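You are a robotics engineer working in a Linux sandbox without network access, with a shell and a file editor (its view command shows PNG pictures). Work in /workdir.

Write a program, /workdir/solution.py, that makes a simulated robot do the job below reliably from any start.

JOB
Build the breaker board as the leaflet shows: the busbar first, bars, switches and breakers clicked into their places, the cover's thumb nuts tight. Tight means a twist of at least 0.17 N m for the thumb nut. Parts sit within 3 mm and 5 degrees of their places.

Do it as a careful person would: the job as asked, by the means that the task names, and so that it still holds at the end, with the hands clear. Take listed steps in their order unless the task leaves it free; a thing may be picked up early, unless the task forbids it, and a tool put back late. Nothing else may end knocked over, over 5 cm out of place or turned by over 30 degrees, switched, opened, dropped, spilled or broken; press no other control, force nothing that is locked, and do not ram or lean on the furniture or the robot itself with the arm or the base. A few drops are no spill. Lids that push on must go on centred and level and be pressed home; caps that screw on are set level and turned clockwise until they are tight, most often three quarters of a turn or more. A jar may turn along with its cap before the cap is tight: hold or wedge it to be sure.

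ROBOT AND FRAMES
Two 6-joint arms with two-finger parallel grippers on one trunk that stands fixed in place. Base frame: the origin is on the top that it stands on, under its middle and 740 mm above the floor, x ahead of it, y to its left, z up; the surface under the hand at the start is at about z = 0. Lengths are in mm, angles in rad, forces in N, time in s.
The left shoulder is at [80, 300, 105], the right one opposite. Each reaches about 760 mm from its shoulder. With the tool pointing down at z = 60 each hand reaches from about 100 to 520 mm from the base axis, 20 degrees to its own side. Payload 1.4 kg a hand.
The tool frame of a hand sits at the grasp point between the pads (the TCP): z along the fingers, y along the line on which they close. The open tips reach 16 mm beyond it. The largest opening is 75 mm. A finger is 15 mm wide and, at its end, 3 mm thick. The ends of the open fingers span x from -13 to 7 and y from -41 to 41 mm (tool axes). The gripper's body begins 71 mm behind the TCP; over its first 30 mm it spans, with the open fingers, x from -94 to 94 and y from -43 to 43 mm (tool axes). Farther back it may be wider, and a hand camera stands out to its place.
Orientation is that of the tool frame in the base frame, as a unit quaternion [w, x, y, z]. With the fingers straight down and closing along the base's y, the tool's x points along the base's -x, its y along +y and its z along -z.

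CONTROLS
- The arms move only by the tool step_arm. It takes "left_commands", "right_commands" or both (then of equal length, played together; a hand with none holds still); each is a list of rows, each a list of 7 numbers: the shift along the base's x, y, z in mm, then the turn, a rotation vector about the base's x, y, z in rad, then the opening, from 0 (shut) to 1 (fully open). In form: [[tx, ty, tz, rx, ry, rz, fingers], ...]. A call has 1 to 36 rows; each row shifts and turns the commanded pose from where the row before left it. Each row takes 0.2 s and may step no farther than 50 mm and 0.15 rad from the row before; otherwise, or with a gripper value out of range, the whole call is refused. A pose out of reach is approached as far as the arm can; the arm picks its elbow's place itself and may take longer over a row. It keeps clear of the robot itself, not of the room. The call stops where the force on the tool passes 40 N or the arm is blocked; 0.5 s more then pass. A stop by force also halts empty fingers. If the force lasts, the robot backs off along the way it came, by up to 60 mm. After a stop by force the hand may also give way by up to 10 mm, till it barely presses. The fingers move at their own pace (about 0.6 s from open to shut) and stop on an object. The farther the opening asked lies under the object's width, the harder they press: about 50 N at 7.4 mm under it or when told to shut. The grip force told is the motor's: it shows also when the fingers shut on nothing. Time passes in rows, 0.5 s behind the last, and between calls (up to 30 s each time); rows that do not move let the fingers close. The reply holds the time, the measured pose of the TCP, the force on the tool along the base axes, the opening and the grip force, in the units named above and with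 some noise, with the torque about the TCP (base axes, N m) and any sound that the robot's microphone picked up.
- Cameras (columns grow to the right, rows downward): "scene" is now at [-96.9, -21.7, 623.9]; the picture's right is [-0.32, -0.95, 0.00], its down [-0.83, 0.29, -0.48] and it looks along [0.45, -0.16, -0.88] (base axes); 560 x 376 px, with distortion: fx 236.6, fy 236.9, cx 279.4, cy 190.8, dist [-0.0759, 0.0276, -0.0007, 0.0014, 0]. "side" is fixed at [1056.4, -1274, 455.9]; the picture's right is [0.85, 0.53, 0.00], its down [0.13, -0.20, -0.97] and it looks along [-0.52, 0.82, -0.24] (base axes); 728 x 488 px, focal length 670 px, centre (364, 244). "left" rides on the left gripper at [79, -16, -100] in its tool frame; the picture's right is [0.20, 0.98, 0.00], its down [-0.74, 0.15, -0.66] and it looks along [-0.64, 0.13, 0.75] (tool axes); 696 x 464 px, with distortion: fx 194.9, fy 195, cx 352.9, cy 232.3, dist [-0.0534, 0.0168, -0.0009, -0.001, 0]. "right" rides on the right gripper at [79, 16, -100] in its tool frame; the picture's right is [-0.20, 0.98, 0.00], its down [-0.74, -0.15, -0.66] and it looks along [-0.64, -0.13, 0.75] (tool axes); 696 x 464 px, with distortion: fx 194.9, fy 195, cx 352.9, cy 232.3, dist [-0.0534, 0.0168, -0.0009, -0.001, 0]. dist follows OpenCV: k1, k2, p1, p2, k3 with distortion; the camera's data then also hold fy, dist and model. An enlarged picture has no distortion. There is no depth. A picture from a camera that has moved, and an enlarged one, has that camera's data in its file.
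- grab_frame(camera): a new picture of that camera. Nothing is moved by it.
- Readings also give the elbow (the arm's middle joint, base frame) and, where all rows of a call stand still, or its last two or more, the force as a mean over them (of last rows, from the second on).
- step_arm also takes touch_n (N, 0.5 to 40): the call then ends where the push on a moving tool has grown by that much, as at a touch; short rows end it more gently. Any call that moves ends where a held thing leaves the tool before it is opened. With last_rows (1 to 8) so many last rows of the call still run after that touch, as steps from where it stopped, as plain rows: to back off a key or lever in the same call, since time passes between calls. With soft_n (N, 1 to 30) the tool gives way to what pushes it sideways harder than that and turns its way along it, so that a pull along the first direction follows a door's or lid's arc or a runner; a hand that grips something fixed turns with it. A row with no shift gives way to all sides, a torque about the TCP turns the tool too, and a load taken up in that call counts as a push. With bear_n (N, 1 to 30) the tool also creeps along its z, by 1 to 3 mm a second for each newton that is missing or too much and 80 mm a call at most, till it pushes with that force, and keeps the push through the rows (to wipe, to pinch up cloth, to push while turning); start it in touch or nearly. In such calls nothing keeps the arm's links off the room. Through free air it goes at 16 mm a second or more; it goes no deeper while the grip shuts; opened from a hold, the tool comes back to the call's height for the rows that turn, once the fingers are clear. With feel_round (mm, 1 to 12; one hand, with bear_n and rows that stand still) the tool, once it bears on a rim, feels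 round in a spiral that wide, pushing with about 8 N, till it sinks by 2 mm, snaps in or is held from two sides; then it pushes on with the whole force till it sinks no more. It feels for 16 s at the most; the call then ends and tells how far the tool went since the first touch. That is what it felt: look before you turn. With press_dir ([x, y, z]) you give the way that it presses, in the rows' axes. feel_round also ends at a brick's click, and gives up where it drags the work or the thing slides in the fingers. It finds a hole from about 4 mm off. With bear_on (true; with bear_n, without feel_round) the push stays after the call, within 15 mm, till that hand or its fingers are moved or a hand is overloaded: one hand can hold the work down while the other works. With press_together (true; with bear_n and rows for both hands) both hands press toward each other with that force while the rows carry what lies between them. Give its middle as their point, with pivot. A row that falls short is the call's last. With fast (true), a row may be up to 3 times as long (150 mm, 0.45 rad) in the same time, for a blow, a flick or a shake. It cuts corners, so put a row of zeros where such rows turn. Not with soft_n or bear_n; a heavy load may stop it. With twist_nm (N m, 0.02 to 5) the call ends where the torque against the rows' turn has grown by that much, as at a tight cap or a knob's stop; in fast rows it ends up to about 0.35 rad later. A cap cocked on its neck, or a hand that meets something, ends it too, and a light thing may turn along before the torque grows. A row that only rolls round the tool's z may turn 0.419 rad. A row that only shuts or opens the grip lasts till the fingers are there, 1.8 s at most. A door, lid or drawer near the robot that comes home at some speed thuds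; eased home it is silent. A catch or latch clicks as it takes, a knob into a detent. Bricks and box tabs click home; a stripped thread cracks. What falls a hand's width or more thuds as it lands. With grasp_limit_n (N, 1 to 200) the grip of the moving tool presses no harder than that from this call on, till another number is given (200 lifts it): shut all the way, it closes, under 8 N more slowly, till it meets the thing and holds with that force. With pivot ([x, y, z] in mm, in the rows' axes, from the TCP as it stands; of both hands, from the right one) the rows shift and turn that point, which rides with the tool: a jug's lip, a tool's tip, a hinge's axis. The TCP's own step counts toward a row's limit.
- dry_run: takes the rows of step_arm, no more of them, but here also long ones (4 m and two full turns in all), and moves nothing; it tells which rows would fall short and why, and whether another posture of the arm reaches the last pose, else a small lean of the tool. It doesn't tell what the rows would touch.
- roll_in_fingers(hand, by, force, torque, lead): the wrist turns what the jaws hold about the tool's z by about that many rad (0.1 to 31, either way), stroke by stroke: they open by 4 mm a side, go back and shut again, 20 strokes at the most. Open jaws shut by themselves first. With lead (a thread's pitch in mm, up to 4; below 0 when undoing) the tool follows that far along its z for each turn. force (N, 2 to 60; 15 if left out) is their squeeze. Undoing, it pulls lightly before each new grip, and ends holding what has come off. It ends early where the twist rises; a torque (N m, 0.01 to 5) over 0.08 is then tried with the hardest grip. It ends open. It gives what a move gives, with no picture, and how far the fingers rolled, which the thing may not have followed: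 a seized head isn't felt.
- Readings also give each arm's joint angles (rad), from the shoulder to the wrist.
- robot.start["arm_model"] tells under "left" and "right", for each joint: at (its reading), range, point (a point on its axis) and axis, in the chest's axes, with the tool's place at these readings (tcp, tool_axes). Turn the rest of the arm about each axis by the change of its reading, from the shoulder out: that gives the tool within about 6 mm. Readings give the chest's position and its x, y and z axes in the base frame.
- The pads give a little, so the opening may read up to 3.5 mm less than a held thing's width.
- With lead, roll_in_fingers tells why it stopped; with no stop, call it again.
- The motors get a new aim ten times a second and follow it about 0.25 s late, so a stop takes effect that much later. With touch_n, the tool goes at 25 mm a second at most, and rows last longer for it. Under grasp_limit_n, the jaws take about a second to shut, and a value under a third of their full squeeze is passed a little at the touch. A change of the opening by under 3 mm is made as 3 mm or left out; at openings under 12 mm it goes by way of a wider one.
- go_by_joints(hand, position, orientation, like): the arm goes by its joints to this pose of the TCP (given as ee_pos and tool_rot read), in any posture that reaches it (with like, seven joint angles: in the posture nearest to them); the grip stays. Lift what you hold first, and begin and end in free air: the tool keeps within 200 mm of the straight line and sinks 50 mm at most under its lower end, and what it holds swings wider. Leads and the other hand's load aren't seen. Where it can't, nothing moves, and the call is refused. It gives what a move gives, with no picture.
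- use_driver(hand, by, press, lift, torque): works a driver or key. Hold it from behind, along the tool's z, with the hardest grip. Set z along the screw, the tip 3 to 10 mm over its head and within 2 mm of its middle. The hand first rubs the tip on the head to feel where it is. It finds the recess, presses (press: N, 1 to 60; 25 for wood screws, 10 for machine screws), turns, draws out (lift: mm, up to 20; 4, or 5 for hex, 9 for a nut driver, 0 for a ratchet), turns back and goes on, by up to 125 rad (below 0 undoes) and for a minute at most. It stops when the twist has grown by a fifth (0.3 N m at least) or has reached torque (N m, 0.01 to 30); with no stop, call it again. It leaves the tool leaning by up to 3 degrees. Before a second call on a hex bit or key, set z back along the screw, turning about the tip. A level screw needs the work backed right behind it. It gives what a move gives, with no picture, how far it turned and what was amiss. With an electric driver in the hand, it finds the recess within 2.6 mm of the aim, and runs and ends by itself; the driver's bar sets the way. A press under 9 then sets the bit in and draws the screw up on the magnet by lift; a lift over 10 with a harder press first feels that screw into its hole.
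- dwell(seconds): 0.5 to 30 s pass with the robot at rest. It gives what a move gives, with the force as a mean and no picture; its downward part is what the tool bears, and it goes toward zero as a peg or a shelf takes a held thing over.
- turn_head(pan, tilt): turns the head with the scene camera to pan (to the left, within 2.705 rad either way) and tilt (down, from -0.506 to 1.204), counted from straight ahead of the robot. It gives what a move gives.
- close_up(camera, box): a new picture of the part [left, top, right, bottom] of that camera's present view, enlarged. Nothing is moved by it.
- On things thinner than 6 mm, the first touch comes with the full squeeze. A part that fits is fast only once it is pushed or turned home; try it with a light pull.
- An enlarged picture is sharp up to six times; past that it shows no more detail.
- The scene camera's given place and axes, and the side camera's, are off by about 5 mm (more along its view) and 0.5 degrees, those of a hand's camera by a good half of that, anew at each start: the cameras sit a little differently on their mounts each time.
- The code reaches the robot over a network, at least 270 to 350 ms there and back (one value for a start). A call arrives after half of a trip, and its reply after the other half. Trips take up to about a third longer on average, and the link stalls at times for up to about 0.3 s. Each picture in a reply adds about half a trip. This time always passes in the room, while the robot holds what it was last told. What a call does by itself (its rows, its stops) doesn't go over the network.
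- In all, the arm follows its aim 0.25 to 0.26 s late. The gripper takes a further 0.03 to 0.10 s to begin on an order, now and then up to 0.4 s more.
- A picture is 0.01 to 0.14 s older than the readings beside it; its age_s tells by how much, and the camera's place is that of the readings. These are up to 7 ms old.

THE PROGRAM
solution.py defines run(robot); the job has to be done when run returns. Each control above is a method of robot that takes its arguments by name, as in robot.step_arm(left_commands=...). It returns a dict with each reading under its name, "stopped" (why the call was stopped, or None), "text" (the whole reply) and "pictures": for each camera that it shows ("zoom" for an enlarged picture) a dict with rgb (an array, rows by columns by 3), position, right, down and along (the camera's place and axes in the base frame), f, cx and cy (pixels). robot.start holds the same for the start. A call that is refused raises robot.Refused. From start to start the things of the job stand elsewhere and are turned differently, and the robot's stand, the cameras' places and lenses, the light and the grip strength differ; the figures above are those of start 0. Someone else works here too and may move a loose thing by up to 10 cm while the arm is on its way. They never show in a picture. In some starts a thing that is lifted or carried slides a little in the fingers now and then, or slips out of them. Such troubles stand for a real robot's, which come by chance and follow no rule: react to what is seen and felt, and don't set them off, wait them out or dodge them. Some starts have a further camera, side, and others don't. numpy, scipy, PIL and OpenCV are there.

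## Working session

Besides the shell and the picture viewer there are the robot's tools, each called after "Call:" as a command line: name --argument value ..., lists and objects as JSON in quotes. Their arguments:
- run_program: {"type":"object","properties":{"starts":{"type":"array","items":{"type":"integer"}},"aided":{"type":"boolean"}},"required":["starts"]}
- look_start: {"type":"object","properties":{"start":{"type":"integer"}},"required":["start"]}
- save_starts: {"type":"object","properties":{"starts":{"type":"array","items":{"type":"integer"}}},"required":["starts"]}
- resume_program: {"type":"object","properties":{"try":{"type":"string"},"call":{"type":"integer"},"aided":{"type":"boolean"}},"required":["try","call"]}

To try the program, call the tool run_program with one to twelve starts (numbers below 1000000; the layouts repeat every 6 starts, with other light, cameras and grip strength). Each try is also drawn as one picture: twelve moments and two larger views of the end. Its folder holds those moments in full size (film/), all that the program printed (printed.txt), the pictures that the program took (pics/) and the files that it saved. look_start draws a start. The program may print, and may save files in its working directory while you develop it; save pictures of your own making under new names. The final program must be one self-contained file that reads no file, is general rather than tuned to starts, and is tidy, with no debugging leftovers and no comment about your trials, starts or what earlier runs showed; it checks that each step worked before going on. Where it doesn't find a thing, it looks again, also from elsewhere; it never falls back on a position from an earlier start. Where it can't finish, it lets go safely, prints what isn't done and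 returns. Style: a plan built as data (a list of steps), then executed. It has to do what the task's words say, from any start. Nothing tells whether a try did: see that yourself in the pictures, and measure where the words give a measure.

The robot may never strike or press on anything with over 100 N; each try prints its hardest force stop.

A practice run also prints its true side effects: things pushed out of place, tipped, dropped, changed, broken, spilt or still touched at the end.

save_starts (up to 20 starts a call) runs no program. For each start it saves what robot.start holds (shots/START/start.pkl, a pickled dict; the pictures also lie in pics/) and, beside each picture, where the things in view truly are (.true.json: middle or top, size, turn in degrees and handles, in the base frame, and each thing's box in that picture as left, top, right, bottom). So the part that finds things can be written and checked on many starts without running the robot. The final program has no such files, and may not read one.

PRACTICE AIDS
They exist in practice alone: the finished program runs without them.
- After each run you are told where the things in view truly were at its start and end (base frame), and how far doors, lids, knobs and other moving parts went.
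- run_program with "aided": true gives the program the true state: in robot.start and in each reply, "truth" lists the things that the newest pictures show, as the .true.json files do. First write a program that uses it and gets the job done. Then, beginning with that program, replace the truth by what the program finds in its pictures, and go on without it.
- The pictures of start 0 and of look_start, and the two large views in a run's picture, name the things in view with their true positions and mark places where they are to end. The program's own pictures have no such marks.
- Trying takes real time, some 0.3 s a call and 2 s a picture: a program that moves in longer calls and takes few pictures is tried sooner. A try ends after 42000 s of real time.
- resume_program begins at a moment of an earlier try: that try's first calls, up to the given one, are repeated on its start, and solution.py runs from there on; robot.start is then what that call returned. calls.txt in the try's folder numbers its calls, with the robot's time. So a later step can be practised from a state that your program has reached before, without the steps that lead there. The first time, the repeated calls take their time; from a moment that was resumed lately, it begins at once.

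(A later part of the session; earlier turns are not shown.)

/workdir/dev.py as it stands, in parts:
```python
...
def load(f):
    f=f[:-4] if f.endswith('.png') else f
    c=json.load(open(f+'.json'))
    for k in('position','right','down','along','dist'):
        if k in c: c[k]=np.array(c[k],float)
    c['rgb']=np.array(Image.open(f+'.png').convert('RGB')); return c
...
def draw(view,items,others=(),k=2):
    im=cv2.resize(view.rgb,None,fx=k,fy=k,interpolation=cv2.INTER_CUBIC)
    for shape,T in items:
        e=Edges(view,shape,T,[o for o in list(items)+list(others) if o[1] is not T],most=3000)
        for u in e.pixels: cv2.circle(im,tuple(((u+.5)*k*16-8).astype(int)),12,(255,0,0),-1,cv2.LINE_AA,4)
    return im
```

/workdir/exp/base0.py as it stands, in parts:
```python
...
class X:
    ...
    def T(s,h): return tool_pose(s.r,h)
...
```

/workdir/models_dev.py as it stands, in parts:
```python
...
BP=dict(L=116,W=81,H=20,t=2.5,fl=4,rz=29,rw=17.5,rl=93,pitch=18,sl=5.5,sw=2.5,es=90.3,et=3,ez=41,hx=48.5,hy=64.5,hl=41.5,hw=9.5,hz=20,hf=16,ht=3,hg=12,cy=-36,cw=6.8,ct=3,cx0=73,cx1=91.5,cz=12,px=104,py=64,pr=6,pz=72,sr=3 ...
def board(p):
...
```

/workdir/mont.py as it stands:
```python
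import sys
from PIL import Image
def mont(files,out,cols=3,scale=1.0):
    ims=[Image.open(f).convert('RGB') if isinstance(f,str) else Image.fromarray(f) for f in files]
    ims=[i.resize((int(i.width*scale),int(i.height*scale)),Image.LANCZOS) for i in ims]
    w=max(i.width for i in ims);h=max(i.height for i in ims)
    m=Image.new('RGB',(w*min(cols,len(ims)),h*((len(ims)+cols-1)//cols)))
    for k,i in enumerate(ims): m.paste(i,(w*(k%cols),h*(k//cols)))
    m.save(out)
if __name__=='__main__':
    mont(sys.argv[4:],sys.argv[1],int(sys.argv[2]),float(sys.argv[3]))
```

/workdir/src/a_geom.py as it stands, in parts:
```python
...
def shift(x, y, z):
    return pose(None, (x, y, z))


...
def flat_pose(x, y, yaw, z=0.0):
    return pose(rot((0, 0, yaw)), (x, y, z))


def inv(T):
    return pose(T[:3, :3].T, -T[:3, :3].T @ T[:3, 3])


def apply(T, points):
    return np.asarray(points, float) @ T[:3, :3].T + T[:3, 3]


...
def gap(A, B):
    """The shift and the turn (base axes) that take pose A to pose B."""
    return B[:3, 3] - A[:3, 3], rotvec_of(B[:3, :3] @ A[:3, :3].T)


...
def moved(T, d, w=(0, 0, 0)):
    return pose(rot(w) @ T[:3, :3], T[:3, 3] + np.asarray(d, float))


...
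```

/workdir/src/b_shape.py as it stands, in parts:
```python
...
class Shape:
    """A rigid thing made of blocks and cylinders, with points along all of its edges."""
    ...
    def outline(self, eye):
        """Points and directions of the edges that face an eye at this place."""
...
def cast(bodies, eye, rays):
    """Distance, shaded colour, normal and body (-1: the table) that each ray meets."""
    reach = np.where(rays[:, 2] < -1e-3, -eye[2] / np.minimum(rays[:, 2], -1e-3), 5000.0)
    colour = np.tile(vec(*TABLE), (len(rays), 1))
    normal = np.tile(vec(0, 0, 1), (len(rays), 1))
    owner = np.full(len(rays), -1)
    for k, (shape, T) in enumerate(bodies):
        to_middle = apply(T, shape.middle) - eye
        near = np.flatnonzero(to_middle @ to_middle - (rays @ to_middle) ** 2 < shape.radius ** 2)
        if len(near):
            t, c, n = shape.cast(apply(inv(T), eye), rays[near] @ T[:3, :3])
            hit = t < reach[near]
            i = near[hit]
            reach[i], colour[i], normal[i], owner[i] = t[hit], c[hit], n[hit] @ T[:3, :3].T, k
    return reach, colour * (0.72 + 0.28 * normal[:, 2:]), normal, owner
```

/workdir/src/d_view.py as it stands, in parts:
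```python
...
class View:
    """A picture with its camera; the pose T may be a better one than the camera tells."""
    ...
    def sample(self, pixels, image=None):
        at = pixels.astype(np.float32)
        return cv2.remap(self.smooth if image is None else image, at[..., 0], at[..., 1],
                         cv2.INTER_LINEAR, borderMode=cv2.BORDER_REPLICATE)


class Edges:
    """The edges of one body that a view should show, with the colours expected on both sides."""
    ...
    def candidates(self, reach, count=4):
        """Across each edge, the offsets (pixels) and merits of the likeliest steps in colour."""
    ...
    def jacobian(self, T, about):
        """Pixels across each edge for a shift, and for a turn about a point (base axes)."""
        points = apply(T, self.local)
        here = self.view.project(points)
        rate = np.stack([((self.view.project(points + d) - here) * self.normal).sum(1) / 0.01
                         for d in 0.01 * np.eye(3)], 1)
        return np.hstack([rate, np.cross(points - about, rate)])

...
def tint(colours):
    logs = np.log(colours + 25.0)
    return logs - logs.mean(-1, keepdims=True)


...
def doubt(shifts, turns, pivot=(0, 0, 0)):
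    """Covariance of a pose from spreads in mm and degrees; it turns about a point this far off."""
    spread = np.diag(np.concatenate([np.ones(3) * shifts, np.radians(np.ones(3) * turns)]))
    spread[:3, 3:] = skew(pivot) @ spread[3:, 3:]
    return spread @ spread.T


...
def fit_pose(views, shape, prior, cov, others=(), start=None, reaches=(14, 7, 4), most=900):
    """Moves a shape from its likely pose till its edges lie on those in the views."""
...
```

View /workdir/pics/m.png

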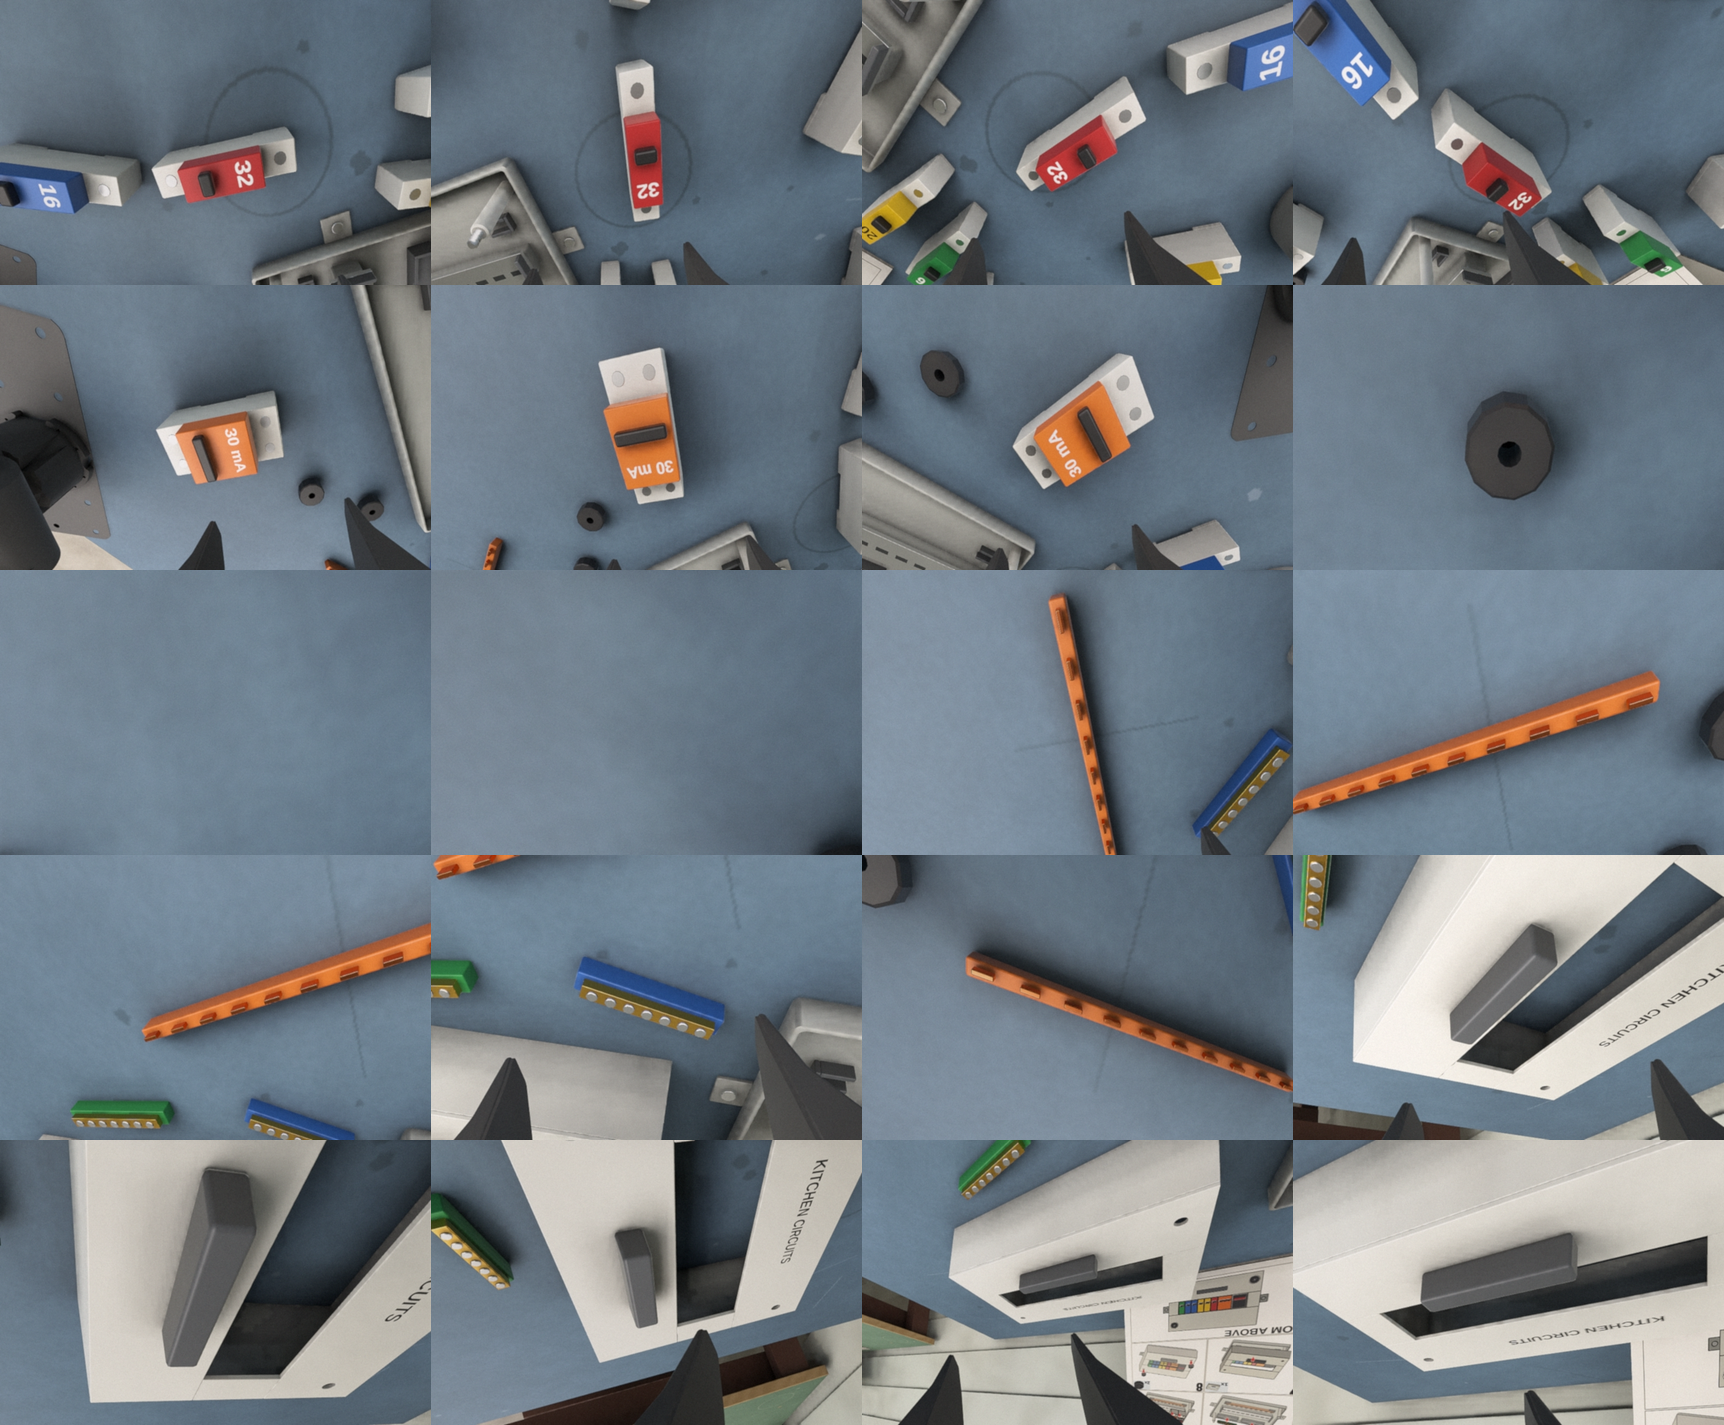

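```bash
cd /workdir; cat >> models_dev.py <<'E'
RED=(200,55,55); ORANGE=(228,125,55); BLUE=(50,100,195); GREEN=(55,150,80); YELLOW=(230,195,45); BRASS=(170,135,60); COPPER=(215,115,60)
def ns(p): return type('P',(),p)
KP=dict(w=8.6,l=42,sh=44,nl=22.5,nw=8.6,nz=68,gl=18,gz=5,lw=5,ly0=-11,ly1=-3,lz=75,sy=32,sr=3.5)
def breaker(p,col=RED,xs=(0,)):
    P=ns(p)
    s=[box(P.w,P.l,(P.gz,P.sh),WHITE,.7),box(P.nw,P.nl,(P.sh,P.nz),col,.7),box(P.lw,(P.ly0,P.ly1),(P.nz,P.lz),BLACK,1.2)]
    for a in(-1,1):
        s+=[box(P.w,(a*P.gl,a*P.l),(0,P.gz+2),WHITE,.7)]
    return s
TP=dict(l=38,w=6,h=11,bl=34,bw=4,bz=17,sp=9.5,sr=2.7,sz=19)
def bar(p,col=BLUE):
    P=ns(p)
    return [box(P.l,P.w,(0,P.h),col,.8),box(P.bl,P.bw,(P.h,P.bz),BRASS,.3)]+[rod((k-3)*P.sp,0,P.sr,(P.bz,P.sz),(180,180,180)) for k in range(7)]
UP=dict(l=88,w=3.5,h=15,tl=4,tw=.8,tz=20,p=18)
def busbar(p):
    P=ns(p)
    return [box(P.l,P.w,(0,P.h),ORANGE,.5)]+[box(((k-4.5)*P.p-P.tl,(k-4.5)*P.p+P.tl),P.tw,(P.h,P.tz),(150,70,30)) for k in range(10)]
CP=dict(l=120,w=85,h=68,t=3,wl=92,ww=24,rl=40,ry=-42,rw=7,rz=82,hx=104,hy=64,hr=4.5)
def cover(p):
    P=ns(p); z=(P.h-P.t,P.h)
    s=[box(P.rl,(P.ry-P.rw,P.ry+P.rw),(P.h,P.rz),(105,105,105),2)]
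    for a in(-1,1):
        s+=[box(P.l,(a*P.ww,a*P.w),z,WHITE),box((a*P.wl,a*P.l),P.w,z,WHITE),box(P.l,(a*P.w,a*(P.w-P.t)),(0,P.h),WHITE),box((a*P.l,a*(P.l-P.t)),P.w,(0,P.h),WHITE),rod(a*P.hx,a*P.hy,P.hr,(P.h,P.h+.05),SLOT)]
    return s
E
cat >> dev.py <<'E'
def shot(run,n):
    fs=sorted(glob.glob(f'/workdir/runs/{run}/pics/*.png')); out=[]
    for f in fs:
        k=int(f.split('/')[-1][:3])
        if k==n: out.append(View(load(f)))
        elif k>n and out:
            if 'zoom' not in f: break
            v=View(load(f))
            if np.linalg.norm(v.T[:3,3]-out[0].T[:3,3])<1: v.T=out[0].T; out.append(v)
    return out
def bundle(make,P,free,shots,Ts,spacing=2.037,iters=(7,5,4,4,3),others=None,prior=2.):
    P=dict(P); Ts=list(Ts); n=len(free)
    for reach in iters:
        S=Shape(make(P),spacing); Sd=[Shape(make({**P,k:P[k]+1e-4}),spacing) for k in free]
        A=np.eye(n)/prior**2; b=np.zeros(n); sc=[]
        for i,vs in enumerate(shots):
            oth=others[i] if others else ()
            f=fit_pose(vs,S,Ts[i],doubt(10,5),oth,reaches=(reach,),most=2500); T=Ts[i]=f.T; sc.append(f.score)
            H=np.zeros((6+n,6+n)); g=np.zeros(6+n)
            for v in vs:
                e=Edges(v,S,T,oth,2500)
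                if len(e)<5: continue
                pl,me=e.candidates(reach); sig=np.hypot(.6,.2*e.scale*reach/3)
                like=me*np.exp(-.5*(pl/sig[:,None]/1.5)**2); sh=like/(like.sum(1,keepdims=True)+.1)
                eye=apply(inv(T),v.T[:3,3]); J=e.jacobian(T,T[:3,3])
                Jd=np.stack([(((s.outline(eye)[0][e.index]-e.local)@T[:3,:3].T)*J[:,:3]).sum(1)/1e-4 for s in Sd],1)
                J=np.hstack([J,Jd]); w=e.weight/sig**2*.3
                H+=J.T@(J*(w*sh.sum(1))[:,None]); g+=J.T@(w*(sh*pl).sum(1))
            K=np.linalg.inv(H[:6,:6]+np.linalg.inv(doubt(10,5)))
            A+=H[6:,6:]-H[6:,:6]@K@H[:6,6:]; b+=g[6:]-H[6:,:6]@K@g[:6]
        d=np.linalg.solve(A,b)
        for k,x in zip(free,d): P[k]+=x
    sd=np.sqrt(np.diag(np.linalg.inv(A)))
    print(' '.join(f'{k}={P[k]:.2f}({s:.2f})' for k,s in zip(free,sd))); print('scores',np.array(sc))
    return P,Ts
E
cat > t.py <<'E'
from dev import *
exec(open('models_dev.py').read())
S=Shape(board(BP),3)
B=flat_pose(420.7,-152.8,np.radians(-44.5))
shots=[shot('005_start6',n) for n in(15,22,29,36)]+[shot('006_start6',n) for n in(3,15,24,33)]
Ts=[]
for vs in shots:
    f=fit_pose(vs[:1],S,B,doubt(10,4,vs[0].T[:3,3]-B[:3,3]),reaches=(25,20,14,7,4))
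    f=fit_pose(vs,S,f.T,doubt(5,2),reaches=(10,6)); Ts.append(f.T)
free=[k for k in BP if k not in('pitch','rt')]
P,Ts=bundle(board,BP,free,shots,Ts,iters=(10,8,6,5,4,4,4,4))
pickle.dump((P,Ts),open('board.pkl','wb'))
S=Shape(board(P),2.5)
mont([draw(shots[i][j],[(S,Ts[i])],k=1.2) for i,j in((4,1),(4,5),(5,1),(6,4))],'pics/m.png',2)
E
time python3 t.py
```

```text
L=116.28(0.05) W=81.17(0.04) H=17.93(0.13) t=3.20(0.02) fl=1.05(0.14) rz=26.36(0.13) rw=17.36(0.02) rl=93.73(0.16) sl=5.46(0.02) sw=2.44(0.01) es=90.86(0.05) et=0.07(0.04) ez=37.76(0.14) hx=48.03(0.03) hy=65.01(0.04) hl=41.33(0.03) hw=10.41(0.02) hz=17.85(0.13) hf=14.05(0.14) ht=4.62(0.03) hg=11.97(0.04) cy=-36.35(0.03) cw=6.90(0.03) ct=2.70(0.04) cx0=70.17(0.07) cx1=91.57(0.06) cz=9.97(0.15) px=102.20(0.06) py=62.04(0.04) pr=5.59(0.03) pz=69.24(0.16) sr=3.11(0.04) sz=82.49(0.18) tx=137.32(0.72) tw=11.09(0.30) tz=-0.44(2.00) pw=13.77(0.07)
scores [0.59 0.62 0.61 0.61 0.54 0.61 0.57 0.54]
real	0m46.861s
user	1m6.563s
sys	0m0.554s
```

View /workdir/pics/m.png

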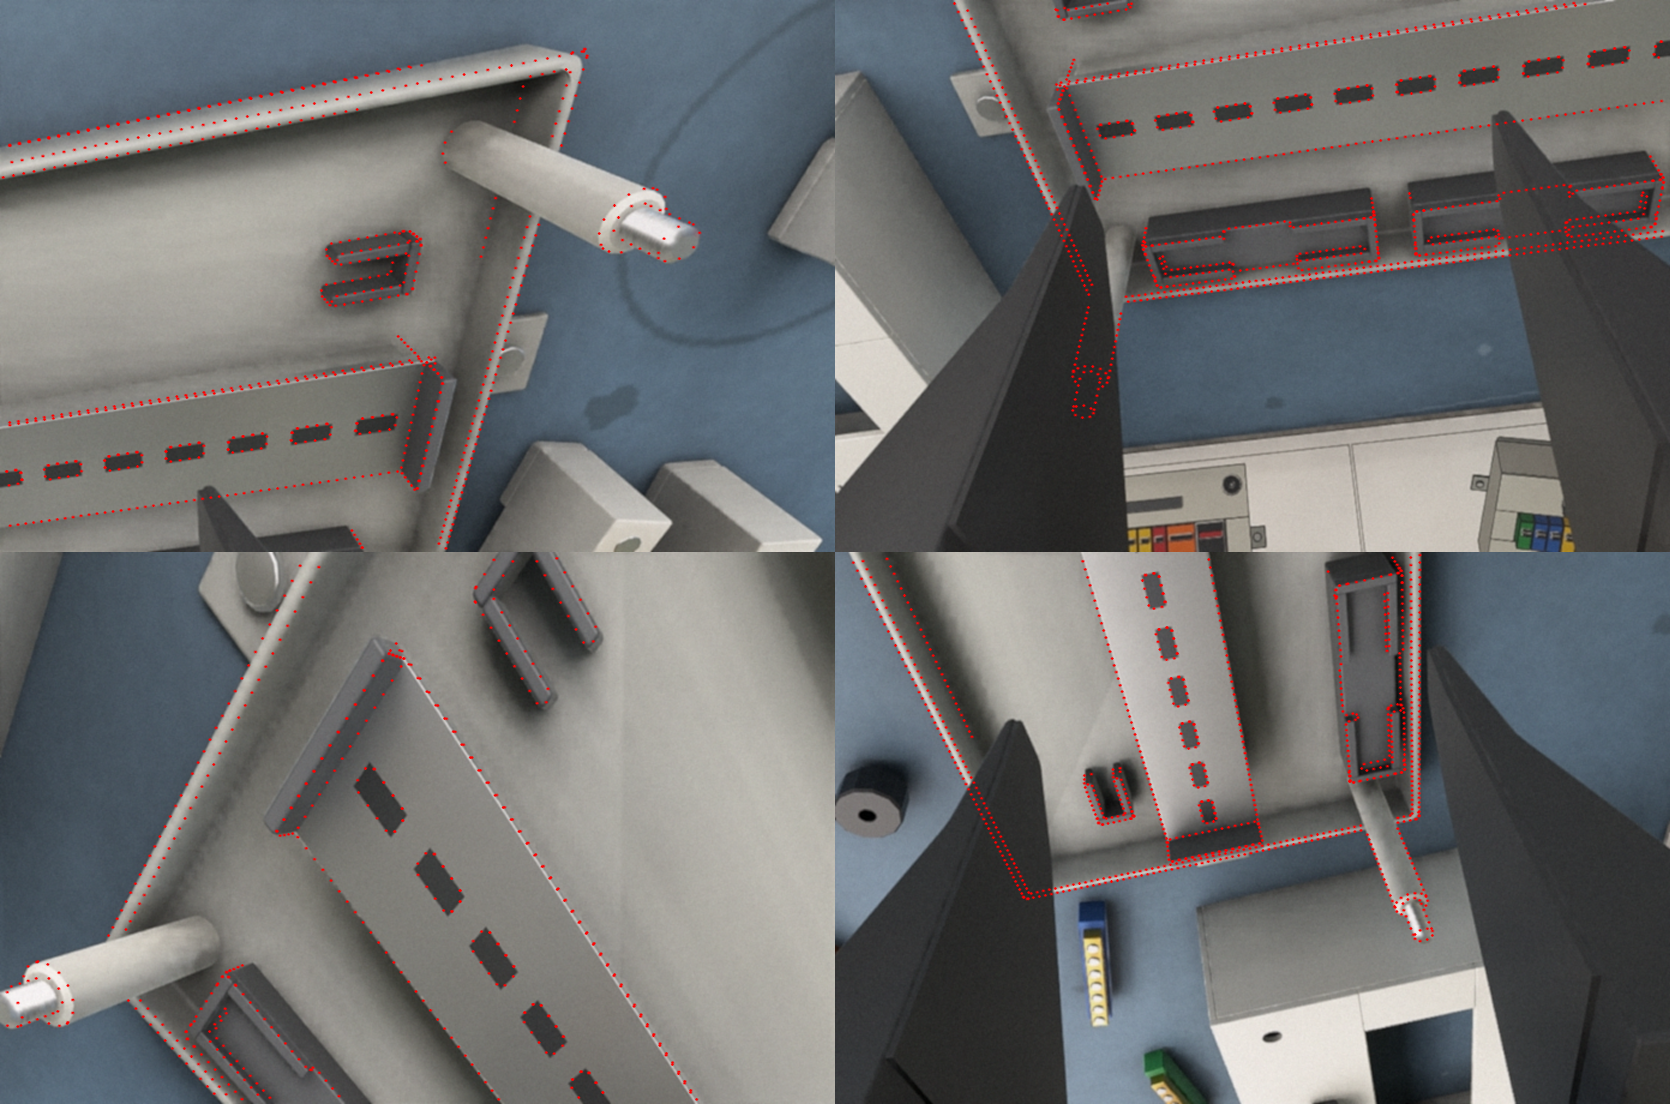

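```bash
cd /workdir; cat > t.py <<'E'
from dev import *
exec(open('models_dev.py').read())
P,Ts=pickle.load(open('board.pkl','rb'))
shots=[shot('005_start6',n) for n in(15,22,29,36)]+[shot('006_start6',n) for n in(3,15,24,33)]
P.update(fl=3,H=20,rz=28.3,ez=40,hz=20,hf=16,cz=12,pz=71,sz=84.5,et=3,ht=3,hw=9.4,hy=64,tz=3,t=3,tw=11,tx=137)
Ts=[T@shift(0,0,-2) for T in Ts]
free=[k for k in BP if k not in('pitch','rt','et','ht','fl','tz','t','tx','tw')]
P,Ts=bundle(board,P,free,shots,Ts,iters=(4,3,3,3))
pickle.dump((P,Ts),open('board2.pkl','wb'))
S=Shape(board(P),2.5)
mont([draw(shots[i][j],[(S,Ts[i])],k=2)[150:750,200:1000] for i,j in((2,2),(5,2))],'pics/m.png',2)
# arm errors per shot
B=flat_pose(420.7,-152.8,np.radians(-44.5))
for vs,T in zip(shots,Ts):
    d,w=gap(vs[0].T,B@inv(T)@vs[0].T); print(d,np.degrees(w))
def err(vs): 
    return vs
# parts
def part(make,P,free,ns_,T0,it=(8,6,4,4,3,3),sp=2.037,r1=(12,8,5)):
    S=Shape(make(P),sp); shots=[shot('006_start6',n) for n in ns_]; Ts=[]
    for vs in shots:
        c=vs[0].T; E=moved(c,(0,0,5),np.radians([-.3,-1.6,2])); T=c@inv(E)@T0
        f=fit_pose(vs[:1],S,T,doubt(8,1)+doubt(0,2,c[:3,3]-T[:3,3]),reaches=r1)
        f=fit_pose(vs,S,f.T,doubt(5,3),reaches=(16,10,6)); Ts.append(f.T)
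    shots=[s[1:] for s in shots]
    P,Ts=bundle(make,P,free,shots,Ts,sp,it); S=Shape(make(P),sp)
    return [draw(s[0],[(S,T)],k=1) for s,T in zip(shots,Ts)]
rad=np.radians
ims=part(breaker,KP,[k for k in KP if k not in('l','sy','sr')],(41,46,51,56),flat_pose(219,-54,rad(-54)))[:3]
ims+=part(lambda p:breaker(p,ORANGE),{**KP,'w':17.6,'nw':17.6,'lw':14},[k for k in KP if k not in('l','sy','sr')],(61,66,71),flat_pose(213,-238,rad(-66)))[:1]
ims+=part(busbar,UP,[k for k in UP if k!='l'],(91,98,105),flat_pose(437,-408,rad(-21)))[1:2]
ims+=part(cover,CP,[k for k in CP if k not in('l','t')],(113,119,124,130),flat_pose(661,-305,rad(-43)),sp=3.037,it=(12,10,8,6,4,4,3))[:1]
mont(ims,'pics/m2.png',3,0.8)
E
time python3 t.py
```

```text
L=116.11(0.03) W=81.01(0.03) H=19.82(0.06) rz=28.17(0.07) rw=17.37(0.01) rl=93.89(0.05) sl=5.46(0.02) sw=2.44(0.01) es=90.85(0.03) ez=39.47(0.08) hx=47.92(0.02) hy=64.00(0.03) hl=41.27(0.02) hw=9.49(0.01) hz=19.88(0.06) hf=16.17(0.07) hg=11.91(0.04) cy=-36.42(0.03) cw=6.83(0.02) ct=2.65(0.04) cx0=70.12(0.06) cx1=91.52(0.00) cz=11.87(0.09) px=102.13(0.05) py=61.97(0.04) pr=5.57(0.03) pz=71.14(0.10) sr=3.17(0.03) sz=84.48(0.12) pw=14.11(0.06)
scores [0.58 0.63 0.6  0.6  0.54 0.6  0.58 0.57]
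[ 2.52 -5.76  0.79] [-0.49 -1.54  2.25]
[ 2.01 -5.29  0.88] [-0.14 -1.42  2.42]
[-5.94  6.69  1.94] [-0.16 -1.28  2.74]
[11.   -2.94  4.49] [ 0.36 -1.25  2.27]
[ 5.65 -4.58  2.33] [ 0.69 -1.46  2.21]
[11.17 -1.39  5.4 ] [ 0.04 -1.02  2.29]
[-5.69  7.19  3.4 ] [ 0.15 -1.47  2.68]
[-2.84  2.95  2.95] [ 0.57 -1.26  2.23]
w=8.79(0.06) sh=48.12(0.91) nl=22.25(0.11) nw=8.59(0.06) nz=69.39(1.04) gl=18.44(1.97) gz=0.03(0.75) lw=5.32(0.11) ly0=-10.96(0.19) ly1=-4.23(0.22) lz=75.70(1.10)
scores [0.07 0.59 0.7  0.16]
w=17.72(0.06) sh=46.85(1.03) nl=22.27(0.09) nw=17.58(0.08) nz=67.34(1.09) gl=18.00(2.00) gz=2.81(1.53) lw=14.26(0.14) ly0=-11.40(0.13) ly1=-4.82(0.12) lz=74.91(1.15)
scores [0.6  0.64 0.73]
w=3.51(0.02) h=14.88(1.38) tl=4.02(0.04) tw=0.84(0.02) tz=20.13(1.38) p=18.08(0.04)
scores [0.43 0.55 0.45]
w=84.86(0.09) h=67.74(1.15) wl=90.91(0.09) ww=22.28(0.05) rl=38.91(0.16) ry=-43.35(0.12) rw=8.32(0.10) rz=83.60(1.16) hx=101.83(0.16) hy=61.91(0.17) hr=3.91(0.11)
scores [0.41 0.72 0.77 0.69]
real	0m26.051s
user	0m33.956s
sys	0m0.460s
```

View /workdir/pics/m.png

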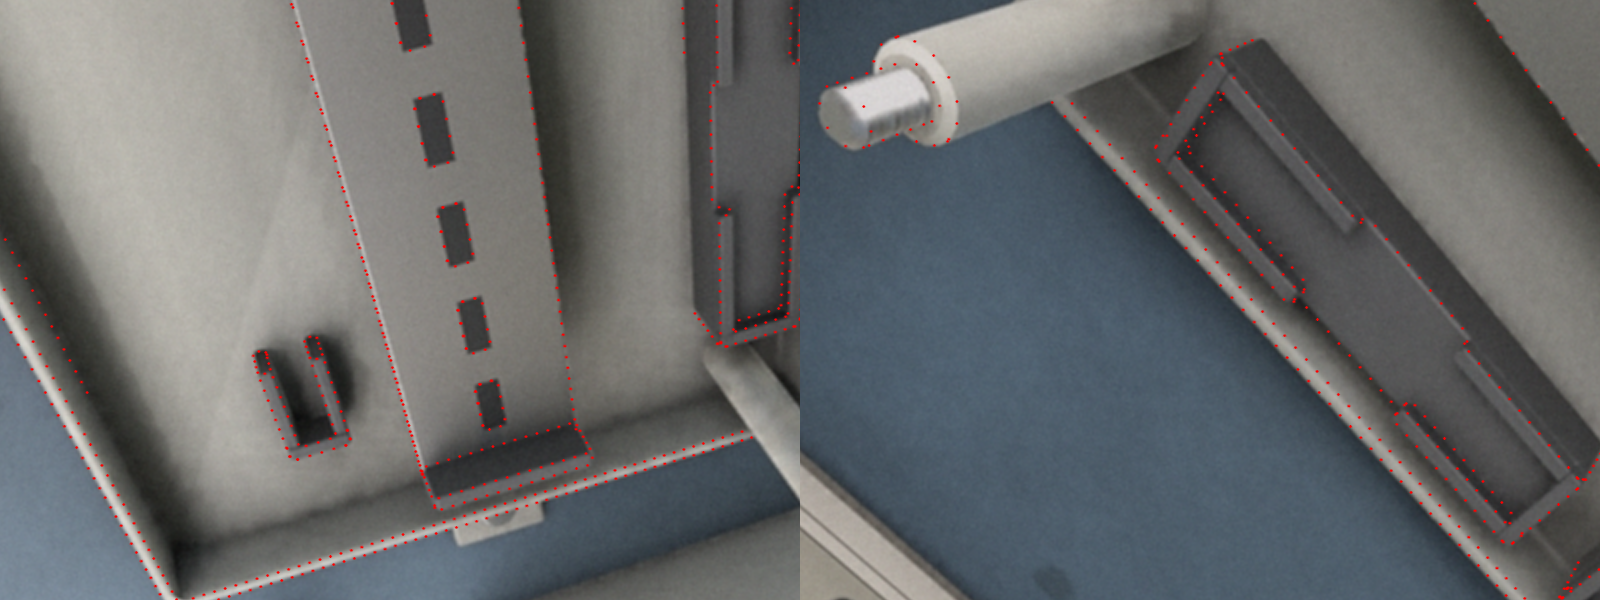

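View /workdir/pics/m2.png

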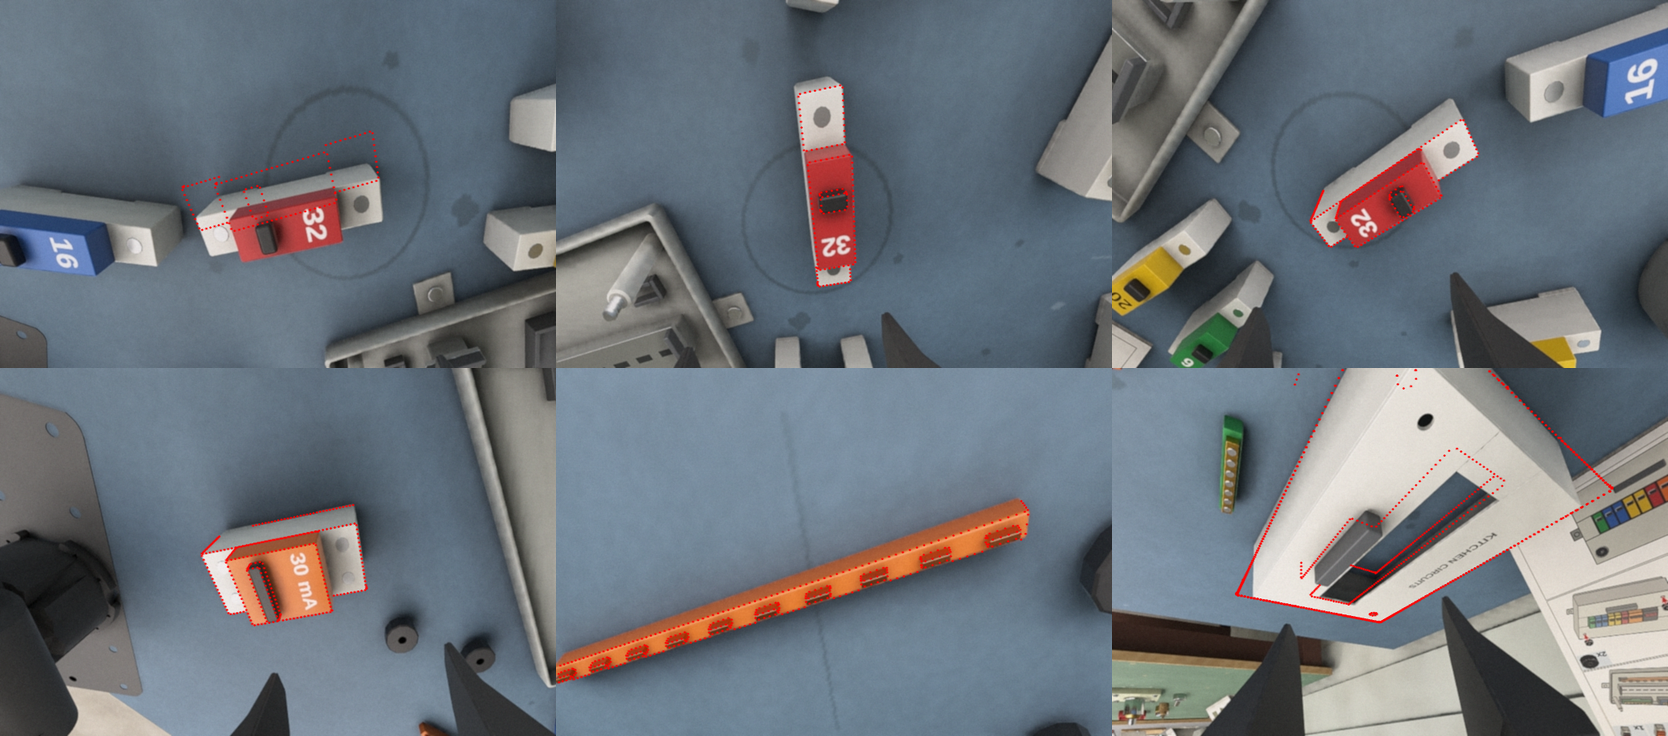

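```bash
cd /workdir; python3 - <<'E'
s=open('src/b_shape.py').read()
s=s.replace("    reach = np.where(rays[:, 2] < -1e-3, -eye[2] / np.minimum(rays[:, 2], -1e-3), 5000.0)\n","    reach = np.full(len(rays), 5000.0)\n")
open('src/b_shape.py','w').write(s)
E
cat >> src/d_view.py <<'E'


def search(view, shape, poses, cov, radius, others=(), keep=3):
    """Slides each pose's edges over the picture; returns the best matches as poses."""
    blur = cv2.GaussianBlur(view.smooth, (0, 0), 1.3)
    level = blur.mean(2, keepdims=True) * 2 + 40
    gx, gy = (cv2.Sobel(blur, cv2.CV_32F, a, 1 - a, scale=0.25) / level for a in (1, 0))
    tints = tint(view.smooth).astype(np.float32)
    steps = np.arange(-radius, radius + 1, 2.0)
    slides = np.stack(np.meshgrid(steps, steps), -1).reshape(-1, 2)
    matches = []
    for T in poses:
        e = Edges(view, shape, T, others, 160)
        if len(e) < 10:
            continue
        at, normal = e.pixels[:, None] + slides, e.normal[:, None]
        slope = view.sample(at, gx) * normal[..., :1] + view.sample(at, gy) * normal[..., 1:]
        strength = np.maximum((slope * e.step[:, None]).sum(2), 0)
        wrong = sum(((view.sample(at + k * normal, tints) - tint(e.sides[:, None, i])) ** 2).sum(2)
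                    for i, k in enumerate((-2.5, 2.5)))
        merit = strength / (strength + 0.04) * np.exp(-0.5 * wrong / 0.35 ** 2)
        scores = (e.weight @ merit / e.weight.sum()).reshape(len(steps), -1).astype(np.float32)
        peaks = np.flatnonzero(scores == cv2.dilate(scores, np.ones((5, 5))))
        for i in peaks[np.argsort(-scores.flat[peaks])[:keep]]:
            matches.append((scores.flat[i], T, e, slides[i]))
    results = []
    for _, T, e, slide in sorted(matches, key=lambda m: -m[0])[:keep]:
        J = e.jacobian(T, T[:3, 3])
        step = np.linalg.solve(J.T @ J / 20 + np.linalg.inv(cov), J.T @ (e.normal @ slide) / 20)
        results.append(moved(T, step[:3], step[3:]))
    return results
E
cat > t.py <<'E'
from dev import *
exec(open('models_dev.py').read())
def part(make,P,free,ns_,T0,it=(8,6,4,4,3,3),sp=2.037,r1=(8,5,3)):
    S=Shape(make(P),sp); shots=[shot('006_start6',n) for n in ns_]; Ts=[]
    for vs in shots:
        c=vs[0].T; E=moved(c,(0,0,3),np.radians([0,-1.4,2.3])); T=c@inv(E)@T0
        cov=doubt(8,1)+doubt(0,2,c[:3,3]-T[:3,3])
        f=max((fit_pose(vs[:1],S,T,cov,start=s,reaches=r1) for s in search(vs[0],S,[T],cov,30)),key=lambda f:f.score)
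        f=fit_pose(vs,S,f.T,doubt(5,3),reaches=(12,8,6)); Ts.append(f.T)
    shots=[s[1:] for s in shots]
    P,Ts=bundle(make,P,free,shots,Ts,sp,it); S=Shape(make(P),sp)
    return [draw(s[-1],[(S,T)],k=1) for s,T in zip(shots,Ts)]
rad=np.radians
KP.update(sh=47,nz=68,lz=75,nl=22.3,ly1=-4.5)
ims=part(breaker,KP,[k for k in KP if k not in('l','sy','sr')],(41,46,51,56),flat_pose(219,-54,rad(-54)))[:1]
ims+=part(lambda p:breaker(p,ORANGE),{**KP,'w':17.6,'nw':17.6,'lw':14},[k for k in KP if k not in('l','sy','sr')],(61,66,71),flat_pose(213,-238,rad(-66)))[:1]
part(busbar,UP,[k for k in UP if k!='l'],(91,98,105),flat_pose(437,-408,rad(-21)))
ims+=part(bar,TP,[k for k in TP if k!='l'],(91,98,105),flat_pose(491,-336,rad(-57)))[:2]
CP.update(hx=102,hy=62,hr=4,ry=-43,rw=8)
ims+=part(cover,CP,[k for k in CP if k not in('l','t')],(113,119,124,130),flat_pose(661,-305,rad(-43)),sp=3.037,it=(12,10,8,6,4,4,3))[:2]
mont(ims,'pics/m2.png',3,0.8)
E
time python3 t.py
```

```text
w=8.76(0.05) sh=47.77(0.76) nl=22.31(0.09) nw=8.56(0.04) nz=68.27(0.93) gl=17.27(0.70) gz=4.30(0.62) lw=5.43(0.09) ly0=-11.25(0.15) ly1=-4.77(0.17) lz=76.16(0.99)
scores [0.64 0.61 0.74 0.71]
w=17.71(0.06) sh=46.89(0.95) nl=22.26(0.08) nw=17.57(0.07) nz=67.48(1.08) gl=18.00(2.00) gz=3.96(1.10) lw=14.25(0.14) ly0=-11.39(0.12) ly1=-4.82(0.12) lz=75.10(1.15)
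scores [0.62 0.64 0.73]
w=3.50(0.02) h=13.99(0.46) tl=4.01(0.04) tw=0.85(0.02) tz=19.40(0.58) p=18.07(0.03)
scores [0.43 0.55 0.42]
w=6.53(0.08) h=13.30(0.30) bl=34.20(0.11) bw=4.01(0.05) bz=19.19(0.40) sp=9.41(0.03) sr=2.60(0.03) sz=20.36(0.43)
scores [0.53 0.6  0.54]
w=84.44(0.07) h=62.43(0.07) wl=90.97(0.09) ww=22.33(0.05) rl=39.30(0.14) ry=-43.35(0.11) rw=8.45(0.09) rz=78.28(0.13) hx=101.81(0.15) hy=61.43(0.15) hr=3.92(0.10)
scores [0.57 0.72 0.77 0.68]
real	0m8.806s
user	0m8.833s
sys	0m0.180s
```

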